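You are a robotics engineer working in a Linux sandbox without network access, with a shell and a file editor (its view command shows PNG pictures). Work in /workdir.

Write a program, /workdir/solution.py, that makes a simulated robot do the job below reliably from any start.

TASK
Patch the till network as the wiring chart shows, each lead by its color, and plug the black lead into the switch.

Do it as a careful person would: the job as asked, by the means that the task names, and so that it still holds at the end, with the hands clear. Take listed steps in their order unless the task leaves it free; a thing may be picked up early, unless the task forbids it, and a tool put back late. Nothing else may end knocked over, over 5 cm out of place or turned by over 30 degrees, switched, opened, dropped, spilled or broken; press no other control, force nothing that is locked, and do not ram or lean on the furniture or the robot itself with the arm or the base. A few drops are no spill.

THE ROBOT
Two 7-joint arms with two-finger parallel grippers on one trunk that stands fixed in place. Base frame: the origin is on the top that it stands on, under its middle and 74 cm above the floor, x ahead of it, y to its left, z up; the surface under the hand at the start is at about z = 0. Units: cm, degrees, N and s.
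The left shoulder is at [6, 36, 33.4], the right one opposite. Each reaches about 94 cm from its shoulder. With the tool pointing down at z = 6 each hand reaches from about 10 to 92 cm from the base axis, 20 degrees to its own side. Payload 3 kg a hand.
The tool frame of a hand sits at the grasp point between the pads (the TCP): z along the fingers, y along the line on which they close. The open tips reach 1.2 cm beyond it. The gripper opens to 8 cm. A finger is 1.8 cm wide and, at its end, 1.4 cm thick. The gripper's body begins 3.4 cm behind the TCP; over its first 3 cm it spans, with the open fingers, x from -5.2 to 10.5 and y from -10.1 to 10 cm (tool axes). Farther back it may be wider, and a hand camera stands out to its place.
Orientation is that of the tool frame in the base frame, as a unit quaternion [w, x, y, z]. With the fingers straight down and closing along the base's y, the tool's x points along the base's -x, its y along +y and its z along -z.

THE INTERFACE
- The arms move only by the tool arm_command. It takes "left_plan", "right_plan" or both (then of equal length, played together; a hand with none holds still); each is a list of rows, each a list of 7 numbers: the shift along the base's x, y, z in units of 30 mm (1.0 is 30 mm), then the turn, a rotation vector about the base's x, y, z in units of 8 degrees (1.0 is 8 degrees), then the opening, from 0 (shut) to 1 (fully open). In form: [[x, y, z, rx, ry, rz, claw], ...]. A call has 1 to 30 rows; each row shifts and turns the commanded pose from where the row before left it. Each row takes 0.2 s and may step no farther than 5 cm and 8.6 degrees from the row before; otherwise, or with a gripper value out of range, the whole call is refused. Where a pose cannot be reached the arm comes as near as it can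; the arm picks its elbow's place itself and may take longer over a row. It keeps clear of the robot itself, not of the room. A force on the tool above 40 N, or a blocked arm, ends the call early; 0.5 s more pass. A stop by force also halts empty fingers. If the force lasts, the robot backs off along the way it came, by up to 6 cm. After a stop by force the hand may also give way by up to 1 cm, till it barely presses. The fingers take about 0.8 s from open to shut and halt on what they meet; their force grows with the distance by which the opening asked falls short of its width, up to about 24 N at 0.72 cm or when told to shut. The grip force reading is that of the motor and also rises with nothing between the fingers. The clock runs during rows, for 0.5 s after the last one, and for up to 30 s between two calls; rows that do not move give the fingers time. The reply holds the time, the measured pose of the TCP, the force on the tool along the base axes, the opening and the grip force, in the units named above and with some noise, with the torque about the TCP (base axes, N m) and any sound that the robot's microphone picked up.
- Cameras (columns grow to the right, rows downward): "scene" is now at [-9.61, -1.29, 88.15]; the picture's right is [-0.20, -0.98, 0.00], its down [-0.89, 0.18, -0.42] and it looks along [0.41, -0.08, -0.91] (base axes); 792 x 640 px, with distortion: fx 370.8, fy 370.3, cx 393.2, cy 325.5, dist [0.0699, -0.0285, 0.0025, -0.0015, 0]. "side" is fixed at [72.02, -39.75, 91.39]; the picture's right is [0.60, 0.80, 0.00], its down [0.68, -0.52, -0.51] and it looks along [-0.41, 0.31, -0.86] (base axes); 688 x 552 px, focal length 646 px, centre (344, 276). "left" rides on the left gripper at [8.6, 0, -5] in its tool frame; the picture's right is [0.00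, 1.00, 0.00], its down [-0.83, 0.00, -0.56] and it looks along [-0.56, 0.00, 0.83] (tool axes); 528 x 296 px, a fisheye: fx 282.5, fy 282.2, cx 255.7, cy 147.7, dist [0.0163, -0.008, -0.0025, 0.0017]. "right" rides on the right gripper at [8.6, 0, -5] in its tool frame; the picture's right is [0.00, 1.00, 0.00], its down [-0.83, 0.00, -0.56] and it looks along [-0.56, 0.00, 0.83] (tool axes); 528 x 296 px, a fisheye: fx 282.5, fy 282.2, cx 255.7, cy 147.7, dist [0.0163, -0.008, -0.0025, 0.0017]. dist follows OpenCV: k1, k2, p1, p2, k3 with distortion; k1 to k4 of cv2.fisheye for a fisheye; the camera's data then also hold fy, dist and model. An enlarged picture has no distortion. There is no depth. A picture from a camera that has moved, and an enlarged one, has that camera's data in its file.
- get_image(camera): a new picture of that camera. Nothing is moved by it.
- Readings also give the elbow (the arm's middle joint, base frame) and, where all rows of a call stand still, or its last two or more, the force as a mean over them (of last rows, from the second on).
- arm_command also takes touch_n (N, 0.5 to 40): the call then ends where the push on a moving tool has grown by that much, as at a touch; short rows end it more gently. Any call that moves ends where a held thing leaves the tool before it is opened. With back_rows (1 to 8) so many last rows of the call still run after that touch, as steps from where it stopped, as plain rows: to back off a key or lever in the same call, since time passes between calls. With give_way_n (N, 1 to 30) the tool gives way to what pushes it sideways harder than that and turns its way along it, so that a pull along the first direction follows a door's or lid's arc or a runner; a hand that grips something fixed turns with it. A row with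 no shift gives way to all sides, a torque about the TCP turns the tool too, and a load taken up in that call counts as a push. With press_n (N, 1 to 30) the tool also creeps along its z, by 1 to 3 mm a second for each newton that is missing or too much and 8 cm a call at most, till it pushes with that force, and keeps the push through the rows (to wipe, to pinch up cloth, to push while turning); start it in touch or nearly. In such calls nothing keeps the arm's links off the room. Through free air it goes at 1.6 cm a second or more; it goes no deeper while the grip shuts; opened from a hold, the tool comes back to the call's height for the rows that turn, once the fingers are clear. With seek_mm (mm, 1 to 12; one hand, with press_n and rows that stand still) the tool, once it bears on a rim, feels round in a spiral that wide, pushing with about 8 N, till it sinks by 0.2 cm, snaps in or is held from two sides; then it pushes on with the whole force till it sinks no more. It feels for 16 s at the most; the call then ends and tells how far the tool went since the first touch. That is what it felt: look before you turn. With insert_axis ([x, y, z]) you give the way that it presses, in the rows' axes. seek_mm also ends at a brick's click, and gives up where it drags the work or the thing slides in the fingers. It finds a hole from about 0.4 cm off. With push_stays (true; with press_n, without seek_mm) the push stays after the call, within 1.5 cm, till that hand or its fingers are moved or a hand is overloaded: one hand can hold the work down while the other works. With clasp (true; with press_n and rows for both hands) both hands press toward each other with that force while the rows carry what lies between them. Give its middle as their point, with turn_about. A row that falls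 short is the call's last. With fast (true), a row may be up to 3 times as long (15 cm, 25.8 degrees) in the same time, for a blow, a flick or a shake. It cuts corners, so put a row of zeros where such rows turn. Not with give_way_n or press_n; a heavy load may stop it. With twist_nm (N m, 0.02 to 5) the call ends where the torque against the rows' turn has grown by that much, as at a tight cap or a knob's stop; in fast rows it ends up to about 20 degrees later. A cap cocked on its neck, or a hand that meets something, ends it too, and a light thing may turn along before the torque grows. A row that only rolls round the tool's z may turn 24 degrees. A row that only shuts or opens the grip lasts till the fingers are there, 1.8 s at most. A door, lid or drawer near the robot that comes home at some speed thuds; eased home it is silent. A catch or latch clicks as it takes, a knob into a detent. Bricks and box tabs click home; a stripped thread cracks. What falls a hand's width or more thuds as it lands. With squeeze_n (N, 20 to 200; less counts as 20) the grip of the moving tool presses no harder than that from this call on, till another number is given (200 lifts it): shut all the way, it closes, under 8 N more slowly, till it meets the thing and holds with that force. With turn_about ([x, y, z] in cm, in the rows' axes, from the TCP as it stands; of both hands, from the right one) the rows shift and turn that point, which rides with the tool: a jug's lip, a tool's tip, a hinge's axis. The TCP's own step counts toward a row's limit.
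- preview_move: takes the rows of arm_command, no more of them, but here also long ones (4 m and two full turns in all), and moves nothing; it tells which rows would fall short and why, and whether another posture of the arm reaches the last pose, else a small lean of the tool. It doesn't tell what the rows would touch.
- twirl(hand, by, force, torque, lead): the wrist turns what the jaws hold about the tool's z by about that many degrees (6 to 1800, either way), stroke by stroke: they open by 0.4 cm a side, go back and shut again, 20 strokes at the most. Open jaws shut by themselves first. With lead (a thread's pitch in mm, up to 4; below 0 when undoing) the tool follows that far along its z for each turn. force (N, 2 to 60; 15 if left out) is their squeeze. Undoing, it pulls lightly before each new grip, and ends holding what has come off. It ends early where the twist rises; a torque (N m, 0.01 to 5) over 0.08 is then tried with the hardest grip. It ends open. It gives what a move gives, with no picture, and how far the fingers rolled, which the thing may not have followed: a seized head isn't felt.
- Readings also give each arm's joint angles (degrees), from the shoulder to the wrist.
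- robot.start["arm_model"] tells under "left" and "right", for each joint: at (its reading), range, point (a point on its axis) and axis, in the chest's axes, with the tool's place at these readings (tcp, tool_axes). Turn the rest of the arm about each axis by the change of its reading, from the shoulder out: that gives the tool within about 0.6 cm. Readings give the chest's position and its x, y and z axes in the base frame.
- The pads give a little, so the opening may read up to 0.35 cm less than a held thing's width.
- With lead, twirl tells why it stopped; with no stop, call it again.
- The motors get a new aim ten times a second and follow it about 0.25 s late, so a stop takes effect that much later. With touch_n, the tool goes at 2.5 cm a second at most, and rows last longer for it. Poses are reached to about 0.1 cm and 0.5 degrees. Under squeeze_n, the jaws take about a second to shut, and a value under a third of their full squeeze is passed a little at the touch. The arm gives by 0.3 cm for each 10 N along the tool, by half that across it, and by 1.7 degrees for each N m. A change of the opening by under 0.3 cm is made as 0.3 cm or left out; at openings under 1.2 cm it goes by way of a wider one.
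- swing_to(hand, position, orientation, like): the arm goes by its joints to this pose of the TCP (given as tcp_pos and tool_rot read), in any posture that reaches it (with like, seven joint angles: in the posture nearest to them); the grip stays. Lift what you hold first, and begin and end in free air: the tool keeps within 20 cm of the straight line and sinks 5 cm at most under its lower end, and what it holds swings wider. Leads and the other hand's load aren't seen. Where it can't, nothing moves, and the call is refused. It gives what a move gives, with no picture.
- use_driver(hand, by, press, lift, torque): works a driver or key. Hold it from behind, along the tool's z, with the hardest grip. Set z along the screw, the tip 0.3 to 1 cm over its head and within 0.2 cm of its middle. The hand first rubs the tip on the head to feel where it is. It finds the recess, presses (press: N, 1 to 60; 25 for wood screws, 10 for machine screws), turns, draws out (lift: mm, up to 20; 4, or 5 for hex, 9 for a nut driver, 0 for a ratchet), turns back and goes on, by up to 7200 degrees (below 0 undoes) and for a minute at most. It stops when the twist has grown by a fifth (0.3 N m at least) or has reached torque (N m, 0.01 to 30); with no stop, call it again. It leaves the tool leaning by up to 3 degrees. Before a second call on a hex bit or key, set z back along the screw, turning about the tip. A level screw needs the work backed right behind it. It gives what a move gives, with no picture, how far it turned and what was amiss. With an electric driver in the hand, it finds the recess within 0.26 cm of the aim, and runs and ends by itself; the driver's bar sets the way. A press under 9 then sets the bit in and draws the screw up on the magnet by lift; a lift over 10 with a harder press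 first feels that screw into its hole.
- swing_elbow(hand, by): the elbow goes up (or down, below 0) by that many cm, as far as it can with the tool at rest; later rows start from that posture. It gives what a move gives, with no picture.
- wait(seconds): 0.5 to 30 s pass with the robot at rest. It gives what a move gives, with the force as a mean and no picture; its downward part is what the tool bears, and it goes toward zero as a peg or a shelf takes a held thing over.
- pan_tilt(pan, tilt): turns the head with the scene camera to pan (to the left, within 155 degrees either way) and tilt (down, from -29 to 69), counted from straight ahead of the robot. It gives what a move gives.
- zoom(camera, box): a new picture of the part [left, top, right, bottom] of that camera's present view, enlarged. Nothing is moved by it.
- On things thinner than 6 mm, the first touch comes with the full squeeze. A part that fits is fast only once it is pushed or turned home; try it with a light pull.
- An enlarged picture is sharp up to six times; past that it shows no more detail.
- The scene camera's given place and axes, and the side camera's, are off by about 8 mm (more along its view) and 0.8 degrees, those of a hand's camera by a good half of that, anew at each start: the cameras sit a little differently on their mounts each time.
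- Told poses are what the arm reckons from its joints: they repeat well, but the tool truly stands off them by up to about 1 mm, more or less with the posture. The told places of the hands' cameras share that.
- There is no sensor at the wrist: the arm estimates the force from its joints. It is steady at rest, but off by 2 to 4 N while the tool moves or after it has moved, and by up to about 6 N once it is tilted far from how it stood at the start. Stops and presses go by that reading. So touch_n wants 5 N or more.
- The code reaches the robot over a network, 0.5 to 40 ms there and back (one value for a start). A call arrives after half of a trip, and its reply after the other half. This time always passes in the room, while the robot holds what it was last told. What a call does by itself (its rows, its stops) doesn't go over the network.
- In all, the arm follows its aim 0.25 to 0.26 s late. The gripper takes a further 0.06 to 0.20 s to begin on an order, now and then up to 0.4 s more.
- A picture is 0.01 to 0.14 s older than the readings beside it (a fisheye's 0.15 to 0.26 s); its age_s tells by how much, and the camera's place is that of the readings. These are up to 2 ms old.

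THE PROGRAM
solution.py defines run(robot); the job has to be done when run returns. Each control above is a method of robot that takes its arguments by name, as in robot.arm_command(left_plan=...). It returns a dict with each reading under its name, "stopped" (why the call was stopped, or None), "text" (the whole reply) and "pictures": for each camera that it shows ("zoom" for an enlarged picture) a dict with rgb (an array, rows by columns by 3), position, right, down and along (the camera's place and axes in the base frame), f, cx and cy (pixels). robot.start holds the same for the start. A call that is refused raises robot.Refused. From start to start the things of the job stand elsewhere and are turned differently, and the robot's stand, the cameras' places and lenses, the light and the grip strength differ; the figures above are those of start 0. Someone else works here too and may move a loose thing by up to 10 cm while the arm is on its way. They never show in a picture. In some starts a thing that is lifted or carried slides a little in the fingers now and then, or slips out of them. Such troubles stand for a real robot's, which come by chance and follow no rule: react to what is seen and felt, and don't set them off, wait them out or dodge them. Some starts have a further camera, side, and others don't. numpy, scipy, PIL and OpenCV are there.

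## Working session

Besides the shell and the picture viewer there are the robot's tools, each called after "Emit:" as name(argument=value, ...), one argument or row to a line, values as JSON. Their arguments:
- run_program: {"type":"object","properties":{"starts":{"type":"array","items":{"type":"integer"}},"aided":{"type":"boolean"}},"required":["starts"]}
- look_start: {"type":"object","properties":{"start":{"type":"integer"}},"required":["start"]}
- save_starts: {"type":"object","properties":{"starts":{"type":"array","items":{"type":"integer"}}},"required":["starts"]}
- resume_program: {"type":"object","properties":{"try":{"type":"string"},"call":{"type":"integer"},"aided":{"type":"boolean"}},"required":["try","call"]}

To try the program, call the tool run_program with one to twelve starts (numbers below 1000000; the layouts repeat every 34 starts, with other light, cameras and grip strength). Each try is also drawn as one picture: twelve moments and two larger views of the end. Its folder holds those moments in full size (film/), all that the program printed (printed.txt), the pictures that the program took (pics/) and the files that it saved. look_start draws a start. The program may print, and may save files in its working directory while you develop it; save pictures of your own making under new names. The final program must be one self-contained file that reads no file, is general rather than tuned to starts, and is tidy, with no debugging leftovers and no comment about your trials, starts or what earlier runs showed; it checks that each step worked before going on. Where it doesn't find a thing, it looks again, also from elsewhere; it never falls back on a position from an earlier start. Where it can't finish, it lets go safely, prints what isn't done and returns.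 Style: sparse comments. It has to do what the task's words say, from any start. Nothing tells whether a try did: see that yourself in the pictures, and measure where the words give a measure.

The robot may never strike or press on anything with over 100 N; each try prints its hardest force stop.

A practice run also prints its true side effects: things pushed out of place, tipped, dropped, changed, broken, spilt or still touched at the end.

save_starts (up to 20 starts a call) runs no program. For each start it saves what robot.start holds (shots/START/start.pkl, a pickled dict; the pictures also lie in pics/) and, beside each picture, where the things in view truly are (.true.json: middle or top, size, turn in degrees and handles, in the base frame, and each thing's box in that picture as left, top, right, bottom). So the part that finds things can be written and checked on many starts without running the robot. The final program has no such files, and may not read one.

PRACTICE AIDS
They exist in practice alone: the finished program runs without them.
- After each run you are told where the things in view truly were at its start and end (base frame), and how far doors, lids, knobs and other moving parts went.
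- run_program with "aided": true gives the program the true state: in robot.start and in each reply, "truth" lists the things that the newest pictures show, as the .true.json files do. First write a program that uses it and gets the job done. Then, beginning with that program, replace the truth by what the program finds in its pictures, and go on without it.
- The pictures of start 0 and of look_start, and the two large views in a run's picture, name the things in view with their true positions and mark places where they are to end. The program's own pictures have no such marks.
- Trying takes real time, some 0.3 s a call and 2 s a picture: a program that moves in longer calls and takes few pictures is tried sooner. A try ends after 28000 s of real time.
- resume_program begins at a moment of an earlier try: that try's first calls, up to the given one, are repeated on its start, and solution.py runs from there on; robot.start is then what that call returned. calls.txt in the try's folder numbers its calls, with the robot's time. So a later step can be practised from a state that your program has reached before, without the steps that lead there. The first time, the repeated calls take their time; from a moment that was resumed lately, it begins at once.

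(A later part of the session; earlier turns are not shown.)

```bash
cd /workdir && cat src/p2_leads.py
```

```text
# ---------------------------------------------------------------- plugs and leads

def plug_hulls():
    """A plug's rounded body and its tapered sleeve, as points on two convex hulls."""
    rounding, corner = 0.14, block([0, 1], [0, 1], [0, 1])[1:]
    corner = np.array([BODY / 2, 0.743, 0.71]) - rounding + rounding * corner / norm(corner, axis=1, keepdims=True)
    body = (block([-1, 1], [-1, 1], [-1, 1])[:, None] * corner).reshape(-1, 3) - [BODY / 2, 0, 0]
    ring = heading(np.arange(0, 360, 15))
    return body, np.concatenate([np.c_[np.full(len(ring), x), r * ring] for x, r in ((-BODY, 0.54), (TAIL, 0.32))])


PLUG_HULLS = plug_hulls()


def outline(view, v):
    """Points of the plug, in its own frame, that lie on its silhouette, and their normals in the picture."""
    hulls, rims = [], []
    for part in PLUG_HULLS:
        pixels = view.project(apply(frame(v), part)).astype(np.float32)
        order = cv2.convexHull(pixels, returnPoints=False).ravel()
        ring = part[np.r_[order, order[0]]]
        along = np.r_[0, np.cumsum(norm(np.diff(ring, axis=0), axis=1))]
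        rims.append(np.stack([np.interp(np.arange(0, along[-1], 0.1), along, axis) for axis in ring.T], 1))
        hulls.append(pixels[order])
    points, normals = [], []
    for rim, other in zip(rims, hulls[::-1]):
        pixels = view.project(apply(frame(v), rim))
        free = np.array([cv2.pointPolygonTest(other, tuple(map(float, pixel)), False) < 0 for pixel in pixels])
        free &= rim[:, 0] > TAIL + 0.1
        points.append(rim[free])
        normals.append(heading(bearing(np.roll(pixels, -1, 0) - np.roll(pixels, 1, 0)) - 90)[free])
    return np.concatenate(points), np.concatenate(normals)


def softened(error):
    return np.sign(error) * np.sqrt(np.log1p(error ** 2))


def fit_plug(view, colour, prior, spread, shifts=((0, 0, 0, 0, 0, 0),), held=False):
    """Fits the plug's silhouette to its colour. Gives its pose and the share of outline that matches."""
    mask = (tint(view.rgb, colour, shaded=held) > (0 if colour == 'black' else -GLARE)).astype(np.uint8)
    inside, outside = (cv2.distanceTransform(m, cv2.DIST_L2, cv2.DIST_MASK_PRECISE) for m in (mask, 1 - mask))
    field = cv2.GaussianBlur(np.clip(outside - inside, -300, 300), (0, 0), 1.0) / view.scale(prior[:3])

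    def rim(v):
        points = outline(view, v)[0]
        # The sides of the black plug do not show against the pads.
        return points[np.abs(points[:, 1]) < 0.56] if held and colour == 'black' else points

    def gaps(v, points):
        pixels = view.project(apply(frame(v), points))
        return ndi.map_coordinates(field, pixels.T[::-1], order=1, mode='constant', cval=1.0)

    def cost(v, points, soft):
        return np.r_[softened(gaps(v, points) / soft), (v - prior) / spread]

    best = None
    for shift in shifts:
        v = prior + shift
        for soft in (0.25, 0.08, 0.04):
            v = least_squares(cost, v, x_scale=[1, 1, 1, 30, 30, 30], args=(rim(v), soft), max_nfev=25).x
        match = np.mean(np.abs(gaps(v, rim(v))) < 0.06)
        if best is None or match > best[1] + 0.03:
            best = v, match
        if match > 0.85:
            break
    return sharpen_fit(view, best[0], prior, spread), best[1]


def sharpen_fit(view, v, prior, spread):
    """Moves the outline to where the picture is half way from the colour inside it to that outside."""
    image, scale = cv2.GaussianBlur(view.rgb.astype(np.float32), (0, 0), 0.7), view.scale(v[:3])

    def cost(v, points, edges, normals, weights):
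        gaps = np.sum((view.project(apply(frame(v), points)) - edges) * normals, 1) / scale
        return np.r_[weights * softened(gaps / 0.025), (v - prior) / spread]

    for reach in (0.16, 0.12, 0.09):
        points, normals = outline(view, v)
        pixels, offsets = view.project(apply(frame(v), points)), np.linspace(-1, 1, 21) * max(reach * scale, 4)
        cuts = (pixels[:, None] + offsets[:, None] * normals[:, None]).astype(np.float32)
        cuts = cv2.remap(image, cuts[..., 0], cuts[..., 1], cv2.INTER_LINEAR, borderMode=cv2.BORDER_REPLICATE)
        outer = cuts[:, -3:].mean(1)
        contrast = cuts[:, :3].mean(1) - outer
        share = np.einsum('nkc,nc->nk', cuts - outer[:, None], contrast) / (np.sum(contrast ** 2, 1)[:, None] + 1)
        edges = pixels + normals * (2 * np.clip(share, 0, 1).mean(1, keepdims=True) - 1) * offsets[-1]
        weights = np.clip(norm(contrast, axis=1) / 20 - 1, 0, 1)
        v = least_squares(cost, v, x_scale=[1, 1, 1, 30, 30, 30], args=(points, edges, normals, weights), max_nfev=25).x
    return v


def fit_held(view, colour, guess):
    """Fits the plug between the fingers, in the hand's frame."""
    shifts = [pose(), pose(-0.5), pose(0.5), pose(pitch=15), pose(pitch=-15), pose(z=-0.5), pose(1.0), pose(-1.0)]
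    held, match = fit_plug(view, colour, guess * [1, 0, 1, 0, 1, 1], [0.3, 0.1, 0.2, 1.5, 6, 5], shifts, held=True)
    # The picture tells distance poorly, so only a large slide along the plug is believed.
    ray = held[:3] - view.T[:3, 3]
    held[:3] -= ray / ray[0] * np.clip(held[0] - guess[0], -0.25, 0.55)
    held[4] = (held[4] + guess[4]) / 2
    shifts = [pose(), pose(pitch=-10), pose(pitch=10)]
    return fit_plug(view, colour, held, [0.02, 0.1, 0.3, 1.0, 6, 2], shifts, held=True)[0], match


def on_its_side(view, v):
    """Whether a patch plug has the ribs and the narrow nose of its side face on top."""
    def strip(xs, ys, z):
        return np.log(view.sample(apply(frame(v), grid(xs, ys, [z])[:, :, 0]))[0] + 10.0)

    xs = np.arange(-2.05, -0.45, 0.02)
    shade = strip(xs, np.arange(-0.4, 0.41, 0.03), 0.71).mean((1, 2))
    ripple = shade - ndi.gaussian_filter1d(shade, 5, mode='nearest')
    ribs = np.abs(np.exp(2j * np.pi * xs / np.arange(0.25, 0.36, 0.02)[:, None]) @ ripple).max() / len(xs)
    nose = strip(np.arange(0.6, 1.05, 0.03), np.arange(-0.9, 0.91, 0.02), 0.47).mean(0)
    edges = ndi.maximum_filter1d(norm(ndi.gaussian_filter1d(nose, 1.2, axis=0, order=1), axis=1), 3) + 0.002
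    middles = np.arange(40, 51)
    narrow, wide = (np.max(edges[middles - half] * edges[middles + half]) for half in (21, 29))
    return abs(v[5]) < 15 and 1000 * ribs + np.log(narrow / wide) > 4


@dataclass
class Plug:
    colour: str
    pose: np.ndarray
    cable: np.ndarray
    hidden: int = 0
    heights: np.ndarray = None

    @property
    def line(self):
        """The cable with its heights; flat on the bench unless they were measured."""
        return np.c_[self.cable, np.full(len(self.cable), FLAT) if self.heights is None else self.heights]


def cable_steps(colour):
    return int(2 * (BLACK_LENGTH + TAIL if colour == 'black' else PATCH_LENGTH + 2 * TAIL))


def hidden_end(colour, cable):
    """Where the plug would lie if the cable, as far as it was traced, ran straight on."""
    yaw, hidden = bearing(cable[-1] - cable[-6]), max(1, cable_steps(colour) - len(cable))
    rest = cable[-1] + 0.5 * np.arange(hidden, 0, -1)[:, None] * heading(yaw)
    return Plug(colour, pose(*(rest[0] - TAIL * heading(yaw)), 0.7, yaw), np.r_[rest, cable[::-1]], hidden)


def joined(plug, trace):
    """The plug with its cable bridged, where that was lost, to the trace from the lead's other end."""
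    near = plug.cable[:max(len(plug.cable) - 3, 1)]
    far = trace[:max(min(len(trace) - 3, cable_steps(plug.colour) - len(near) - 10), 0)]
    gap = round(2 * norm(far[-1] - near[-1])) if len(far) else np.inf
    if len(near) + gap + len(far) > cable_steps(plug.colour) + 10:
        return plug
    return replace(plug, cable=np.r_[near, np.linspace(near[-1], far[-1], gap + 1)[1:-1], far[::-1]])


def lie(port):
    """Which way a lead runs along the board towards that port."""
    return 90 if port in OUTLETS or port == POWER else -90


def wound(plug, port, tied, keep_loops):
    """The plug with its yaw so counted that turning it to 0, into the port, leaves no loop in the cable."""
    whole = len(plug.cable) > 60 and not keep_loops
    line, usual = plug.cable[:-8:3] if whole else plug.cable[:1], lie(port) * (1.5 if whole and tied else 1)
    yaws = np.unwrap(np.r_[plug.pose[3], bearing(-np.diff(line, axis=0))], period=360)
    return replace(plug, pose=plug.pose + pose(yaw=usual + wrap(yaws[-1] - usual) - yaws[-1]))


def followed(view, plug):
    """The plug with its cable moved to where this picture shows it. Its width there tells how high it arches."""
    line, camera, offsets = plug.line, view.T[:3, 3], np.arange(-5, 5.01, 0.02)
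    across = np.c_[heading(bearing(np.gradient(plug.cable, axis=0)) + 90), np.zeros(len(line))]
    pixels = view.project(line[:, None] + across[:, None] * offsets[:, None])
    cuts = ndi.map_coordinates(tint(view.rgb, plug.colour), np.moveaxis(pixels, -1, 0)[::-1], order=1, cval=1) > 0
    found = []
    for step, (cut, shown) in enumerate(zip(cuts, view.shows(pixels))):
        runs = [offsets[run[:, 1]] for run in blobs(cut[None]) if 12 < len(run) < 80 and shown[run[:, 1]].all()]
        if runs and step > plug.hidden:
            run = min(runs, key=lambda run: abs(run.mean()))
            found.append((step, run.mean(), np.ptp(run) + 0.02))
    if len(found) < 6:
        return None
    steps, shift, width = ndi.median_filter(np.transpose(found), (1, 5), mode='nearest')
    steps = steps.astype(int)
    rays = line[steps] + across[steps] * shift[:, None] - camera
    normals = np.cross(rays, np.gradient(rays, axis=0))
    width *= np.abs(np.sum(normals * across[steps], 1)) / norm(normals, axis=1)
    heights = camera[2] + rays[:, 2] * CABLE / width
    heights = np.interp(heights, [1.3, 2, 8], [FLAT, 2, 8]) if plug.colour != 'black' else line[steps, 2]
    heights = ndi.gaussian_filter1d(heights, 1.5, mode='nearest')
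    points = camera + rays * ((heights - camera[2]) / rays[:, 2])[:, None]
    steps, kept = np.unique(cKDTree(plug.cable).query(points[:, :2])[1], return_index=True)
    moves = points[kept] - line[steps]
    line += np.stack([np.interp(np.arange(len(line)), steps, move) for move in moves.T], 1)
    return replace(plug, pose=plug.pose + pose(*moves[0, :2]), cable=line[:, :2], heights=line[:, 2])


class Bench:
    """The leads that one picture shows, seen from straight above."""

    def __init__(self, view, xs, ys, cell, plugged):
        self.cell, self.corner = cell, np.array([xs[0], ys[0]])
        points = grid(np.arange(*xs, cell), np.arange(*ys, cell), [0.6])[:, :, 0]
        pixels = view.project(points)
        seen = view.shows(pixels) & ~((points[..., 0] > 0.2) & (np.abs(points[..., 1] + 26.1) < 32.5))
        tints = {colour: ndi.map_coordinates(tint(view.rgb, colour), np.moveaxis(pixels, -1, 0)[::-1], order=1)
                 for colour in COLOURS + ('grey',)}
        # Wide grey areas are the robot itself.
        tints['black'][ndi.maximum_filter(ndi.minimum_filter(tints['grey'] > 0, int(3.5 / cell)), int(4.5 / cell))] = -1
        masks = {colour: (tints[colour] > 0) & seen for colour in COLOURS}
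        # The blurred edge between green and wood looks yellow, and the shade beside a lead black.
        masks['yellow'] &= ~ndi.maximum_filter(masks['green'], 3)
        masks['black'] &= ~ndi.maximum_filter(np.any([masks[c] for c in PATCH_COLOURS], 0), int(0.7 / cell) | 1)
        masks['black'] &= norm(points[..., :2] - SUPPLY_EXIT[:2], axis=-1) < BLACK_LENGTH
        self.masks = {colour: mask.astype(np.float32) for colour, mask in masks.items()}
        self.cord = ((tints['black'] > -0.1) & seen).astype(np.float32)
        self.shown = view.shows(pixels).astype(np.float32)
        self.plugs = {colour: self.find_plugs(colour) for colour in COLOURS}
        masks['black'] &= (points[..., 0] < -1.8) | (points[..., 1] < -47)
        marks, nose = [], block(np.arange(0, 1.2, cell), np.arange(-0.5, 0.55, cell), [0])
        for n, colour in enumerate(COLOURS):
            mask = ndi.binary_opening(masks[colour], np.ones((2, 2)))
            tall = ndi.uniform_filter(self.masks[colour], int(1.1 / cell) | 1) > 0.85
            tall = ndi.maximum_filter(tall, int(1.4 / cell) | 1) | ((points[..., 0] > -9) & (colour in plugged))
            marks.append(np.c_[points[mask][:, :2], tall[mask], np.full(mask.sum(), n)])
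            marks += [np.c_[apply(frame(plug.pose), nose)[:, :2], np.tile([1, n], (len(nose), 1))]
                      for plug in self.plugs[colour]]
        self.marks = np.concatenate(marks)

    def at(self, image, xy, order=0):
        return ndi.map_coordinates(image, np.moveaxis((xy - self.corner) / self.cell, -1, 0), order=order)

    def find_plugs(self, colour):
        """The plugs of that colour, best first."""
        own = self.masks[colour]
        # Where another lead lies on top, it is taken as half likely to hide this one.
        mask = np.maximum(own, 0.5 * np.max([self.masks[c] for c in PATCH_COLOURS], 0))
        dense = ndi.uniform_filter(mask, int(1.5 / self.cell) | 1) > 0.62
        dense &= ndi.uniform_filter(own, int(1.5 / self.cell) | 1) > 0.3
        stride = max(1, round(0.15 / self.cell))
        middles = np.argwhere(dense[::stride, ::stride]) * stride * self.cell + self.corner
        if not len(middles):
            return []
        middles = middles[::1 + len(middles) // 3000]
        half = BODY / 2
        regions = [(0.7, block(np.linspace(0.2 - half, half - 0.2, 6), [-0.55, -0.2, 0.2, 0.55], [0])),
                   (0.3, block(-half - np.linspace(0.3, 1.8, 6), [0], [0])),
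                   (-0.35, block(half + np.linspace(0.45, 1.2, 3), [-0.4, 0, 0.4], [0])),
                   (-0.35, block(np.linspace(-half, half, 5), [-1.3, 1.3], [0])),
                   (-0.3, block(-half - np.linspace(0.6, 1.4, 3), [-0.85, 0.85], [0]))]
        yaws = np.arange(-180, 180, 5.0)
        score = sum(weight * self.at(mask if weight > 0 else own,
                                     middles[:, None, None] + apply(frame(pose(yaw=yaws)), region)[..., :2]).mean(2)
                    for weight, region in regions)
        found = []
        while score.max() > 0.66 and len(found) < 6:
            i = score.max(1).argmax()
            near = norm(middles - middles[i], axis=1) < 2.2
            rows, columns = np.nonzero((score > score.max() - 0.03) & near[:, None])
            yaw = bearing(heading(yaws[columns]).mean(0))
            front = middles[rows].mean(0) + half * heading(yaw)
            cable = self.trace(colour, front + TAIL * heading(yaw), yaw + 180)
            if len(cable) > 3 or not self.at(self.shown, front[None] + (TAIL - 2.5) * heading(yaw))[0]:
                found.append((score.max() + 0.01 * min(len(cable), 40), Plug(colour, pose(*front, 0.7, yaw), cable)))
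            score[near] = 0
        return [plug for _, plug in sorted(found, key=lambda item: -item[0])]

    def trace(self, colour, start, yaw):
        """Follows a cable in steps of 0.5 cm, across short gaps and along under other leads."""
        own = self.cord if colour == 'black' else self.masks[colour]
        cover = np.max([self.masks[c] for c in PATCH_COLOURS if c != colour], 0)
        own, cover = (ndi.gaussian_filter(mask, 0.22 / self.cell) for mask in (own, cover))
        turns, points = np.arange(-24.0, 25, 3), [start]

        def best_turn(mask, point, yaw):
            ahead = point + heading(yaw + turns)[:, None] * np.array([0.6, 1.1, 1.6])[:, None]
            score = self.at(mask, ahead, 1).mean(1) - 0.001 * np.abs(turns)
            return turns[score.argmax()] if score.max() >= 0.2 else None

        def onward(point, yaw, guide, steps):
            """The steps up to where the cable shows next, and its bearing there."""
            path = []
            for _ in range(steps):
                turn = best_turn(own, point, yaw)
                yaw += (best_turn(guide, point, yaw) or 0) if turn is None else turn
                point = point + 0.5 * heading(yaw)
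                path.append(point)
                if turn is not None:
                    return path, yaw
            return None

        while len(points) < cable_steps(colour):
            found = onward(points[-1], yaw, own, 8) or len(points) > 6 and onward(points[-1], yaw, cover, 20)
            if not found:
                break
            points, yaw = points + found[0], found[1]
        return np.array(points[:cable_steps(colour)])


def without(marks, plug):
    """The marks (x, y, tall, colour) of all but this plug and its cable."""
    local = apply(inv(frame(plug.pose * [1, 1, 0, 1, 0, 0])), marks[:, :3] * [1, 1, 0])
    body = (np.abs(local[:, 0] + 1.3) < 3.3) & (np.abs(local[:, 1]) < 1.6)
    cable = cKDTree(plug.cable).query(marks[:, :2], distance_upper_bound=0.9)[0] < 0.9
    colours = np.array(COLOURS)[marks[:, 3].astype(int)]
    return marks[~((body | cable) & (colours == plug.colour) | body & (colours == 'black'))]


def covered(marks, hands, half_width, half_length=1.0):
    """How many marks lie under or between the fingers, for each pose."""
    counts = np.zeros(len(hands), int)
    if len(marks):
        near = cKDTree(marks[:, :2]).query_ball_point(hands[:, :2], np.hypot(half_length, half_width))
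        for n, hand in enumerate(hands):
            along, across = np.abs(heading(hand[3] + np.array([0, 90])) @ (marks[near[n], :2] - hand[:2]).T)
            counts[n] = np.sum((along < half_length) & (across < half_width))
    return counts


def crowding(counts):
    """The cost of so many marks under the fingers."""
    return np.where(counts < 3, 0, 14 + np.minimum(counts / 3, 16))


def finger_points(opening):
    pads = block([-0.9, 0.9], [opening / 2, opening / 2 + 1.4], [-1.2, 0.8])
    shanks = np.concatenate([block([-1, 1], [opening / 2 + 1.4 + 0.42 * (z - 0.8)], [z]) for z in (1.5, 2.2, 2.9)])
    return np.concatenate([np.r_[pads, shanks] * [1, side, 1] for side in (-1, 1)])


HAND_POINTS = np.concatenate([
    block([-2.4, 2.4], np.linspace(-10.1, 10.1, 31), [3.4]), block([-1.2, 0, 1.2], [-10.1, 10.1], [3.4]),
    block([-3.2, 3.2], np.linspace(-10.3, 10.3, 11), [5.0]), block([3.4, 4.4, 5.4], [-1.6, 0, 1.6], [4.4]),
    block([-7.4, -9.2, -11.0], [-2.2, 2.2], [3.4])])
```

```bash
cd /workdir && cat src/p4_setup.py
```

```text
# ---------------------------------------------------------------- the job

@dataclass
class Grasp:
    cost: float
    kind: str
    arm: Arm
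    hand: np.ndarray
    opening: float
    direct: bool
    plug: Plug
    port: int

    @property
    def pinch(self):
        """The step of the cable that lies between the fingers."""
        return norm(self.plug.cable - self.hand[:2], axis=1).argmin()

    @property
    def beyond(self):
        """The length of lead from the fingers to the plug's front."""
        return 0.5 * self.pinch - TAIL

    @property
    def onward(self):
        """The bearing of the cable, towards the plug, at the fingers."""
        return bearing(self.plug.cable[self.pinch - 2] - self.plug.cable[self.pinch + 2])


class Job:
    def __init__(self, robot):
        self.robot, self.reply = robot, robot.start
        self.board = pose()
        self.ports = PORTS.copy()
        self.arms = [Arm(self, 'left'), Arm(self, 'right')]
        self.scene = None
        self.scene_fix = np.eye(4)
        self.wiring = None
        self.marks = None
        self.plugged, self.home = set(), set()
        self.history, self.blocked = [], []
        self.doubts, self.turns, self.searches = Counter(), Counter(), 0

    def park(self):
        for arm in self.arms:
            arm.park()

    def scene_zoom(self, corners):
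        """The scene camera's zoom on the given points, in the board's frame."""
        pixels = self.scene.placed(self.scene_fix @ self.scene.T).project(corners)
        size = np.array(self.scene.rgb.shape[1::-1])
        box = np.r_[np.clip(pixels.min(0), 0, size - 20), np.clip(pixels.max(0), 20, size)]
        view = View.of(self.robot.zoom(camera='scene', box=box.round().tolist())['pictures']['zoom'])
        return view.placed(self.scene_fix @ view.T)

    def locate_board(self, aside):
        for pan, tilt in ((0, 62), (35, 55), (-35, 55), (0, 45), (70, 55), (-70, 55)):
            self.reply = self.robot.pan_tilt(pan=pan + aside, tilt=tilt - abs(aside) / 3)
            self.scene = View.of(self.robot.get_image(camera='scene')['pictures']['scene'])
            board = find_board(self.scene, (30, 0), 75, 0.3)
            if board is None:
                continue
            self.scene_fix = inv(frame(board))
            view = self.scene_zoom(block([-5, 14], [-15, -52], [BOX_TOP]))
            shift = find_board(view, (4, SWITCH_MIDDLE), 20, 0.08)
            if shift is not None:
                self.board = coords(frame(board) @ frame(shift))
                self.scene_fix = inv(frame(self.board))
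                return
        raise Trouble('the switch was not found')

    def read_wiring(self):
        for left, right in ((15, -50), (25, -20), (-5, -65)):
            self.wiring = read_chart(self.scene_zoom(block([22], [left, right], [8, 27])))
            if self.wiring:
                self.wiring['black'] = [POWER]
                return
        raise Trouble('the wiring chart could not be read')

    def calibrate(self):
        """Finds the ports and how each hand's camera sits, from several views of the ports."""
        def stations(y, swing):
            return [pose(-4, y, 13, 0, 8)] + [pose(-5, y - yaw / 8, 11, yaw, 8) for yaw in (-swing, swing)]

        def awkwardness(arm, y, swing):
            return max(0.93, arm.strain(np.array(stations(y, swing))).max()) - swing / 2000 + arm.side * y / 1e4

        def plan(arm):
            middles = (-6.6, -30.7)
            y, swing = min(product(middles, (40, 30, 20)), key=lambda option: awkwardness(arm, *option))
            other = pose(-4, sum(middles) - y, 13)
            return stations(y, swing) + [other if arm.strain(other) < 0.98 else pose(-3.2, y, 8, 0, 5)]

        views = []
        for arm, path in sorted(((arm, plan(arm)) for arm in self.arms), key=lambda item: item[1][0][1]):
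            if not views:
                self.find_switch_from_above(arm)
            arm.travel(path[0], 8.0)
            for station in path:
                arm.move(station, rest=2)
                views.append((arm, arm.picture(NEAR)))
            self.adjust(views)
            arm.park()
        self.align_scene()

    def align_scene(self):
        """Corrects the scene camera's told place by where it shows the ports."""
        view = self.scene_zoom(block([-3, 3], [3, -46], [3.4]))
        found = [(port, find_port(view, port, 1.1, False)) for port in self.ports[:POWER]]
        seen = [(port, view.project(spot)) for port, spot in found if spot is not None]
        if len(seen) >= 5:
            ports, pixels = map(np.array, zip(*seen))

            def fix(x):
                return frame(pose(0, -20, 3.4)) @ frame(x) @ frame(pose(0, 20, -3.4))

            def cost(x):
                error = (view.placed(fix(x) @ view.T).project(ports) - pixels).ravel() / view.scale(ports[0]) / 0.05
                return np.r_[error / (1 + error ** 2) ** 0.25, x / [0.5, 0.5, 1, 1, 1, 1]]

            x = least_squares(cost, np.zeros(6)).x
            DBG('scene fix', len(seen), x, np.abs(cost(x)[:-6]).max())
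            self.scene_fix = fix(x) @ self.scene_fix

    def find_switch_from_above(self, arm):
        for x, y, z in ((2, SWITCH_MIDDLE, 30), (-5, SWITCH_MIDDLE + 5, 30), (-8, SWITCH_MIDDLE - 5, 25)):
            arm.travel(arm.shaft(pose(x, y, z)), 8.0)
            shift = find_board(arm.look(WIDE), (4, SWITCH_MIDDLE), 20, 0.08)
            if shift is not None:
                self.board = coords(frame(self.board) @ frame(shift))
                return
        raise Trouble('the hand camera does not see the switch')

    def adjust(self, views):
        """Takes the best fit to the ports. They repeat along the board, so it is begun at several places."""
        fits = []
        for shift in (0, 2.15, -2.15, 4.3, -4.3):
            fits.append(self.fit_ports(views, coords(frame(self.board) @ frame(pose(0, shift)))))
            if fits[-1][0] > 0.9:
                break
        share, board, ports, mounts = max(fits, key=lambda fit: fit[0])
        if share < 0.8:
            raise Trouble('the views of the ports do not agree')
        self.board, self.ports = board, ports
        for arm in self.arms:
            arm.mount = mounts[arm]

    def fit_ports(self, views, start):
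        """Gives the share of ports that match, the board's pose, the ports and the cameras' mounts."""
        def unpack(x):
            ports = PORTS.copy()
            ports[SWITCH] += x[4:7]
            mounts = {arm: x[7 + 6 * n:13 + 6 * n] for n, arm in enumerate(self.arms)}
            return start + pose(*x[:4]), ports, mounts, x[19:].reshape(-1, 3)

        def placed(x):
            board, ports, mounts, slips = unpack(x)
            to_board = inv(frame(board))
            return ports, [view.placed(frame(pose(*slip)) @ to_board @ view.T @ frame(mounts[arm]))
                           for (arm, view), slip in zip(views, slips)]

        def misfit(x):
            ports, cameras = placed(x)
            return np.reshape([(cameras[n].project(ports[k]) - pixel) / cameras[n].scale(ports[k])
                               for n, k, pixel in seen], (-1, 2))

        def cost(x):
            error = misfit(x).ravel() / 0.012
            return np.r_[error / (1 + (error / 3) ** 2) ** 0.25, x / spread]

        spread = np.r_[2, 2, 0.05, 3, 0.04, 0.3, 0.03, [0.6] * 12, [0.05] * 3 * len(views)]
        x = np.r_[np.zeros(7), self.arms[0].mount, self.arms[1].mount, np.zeros(3 * len(views))]
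        for search in (1.6, 1.1, 0.2):
            ports, cameras = placed(x)
            sought = [(n, k, find_port(camera, ports[k], search, k == POWER)) for n, camera in enumerate(cameras)
                      for k in np.flatnonzero(camera.shows(camera.project(ports), 0.8 * camera.scale(ports)[:, None]))]
            seen = [(n, k, cameras[n].project(spot)) for n, k, spot in sought if spot is not None]
            x = least_squares(cost, x, x_scale=spread).x
        good = sum(k != POWER and gap < 0.06 for (_, k, _), gap in zip(seen, norm(misfit(x), axis=1)))
        DBG('adjust', sum(k != POWER for _, k, _ in sought), good, unpack(x)[0][[0, 1, 3]], x[7:10], x[13:16])
        return good / max(sum(k != POWER for _, k, _ in sought), 3 * len(views)), *unpack(x)[:3]
```

```bash
cd /workdir && mkdir -p tmp/src_v14 && cp src/*.py tmp/src_v14/ && python3 fin.py && python3 -c "import ast;ast.parse(open('solution.py').read())" && cp solution.py tmp/final_v2.py && md5sum solution.py && grep -nE "open\(|pickle|import os|DBG|truth" solution.py
```

```text
1697 lines; longer than 120: 0 max 120
a4bfe9c3719db1efa8a3ff2696ea42c8  solution.py
```

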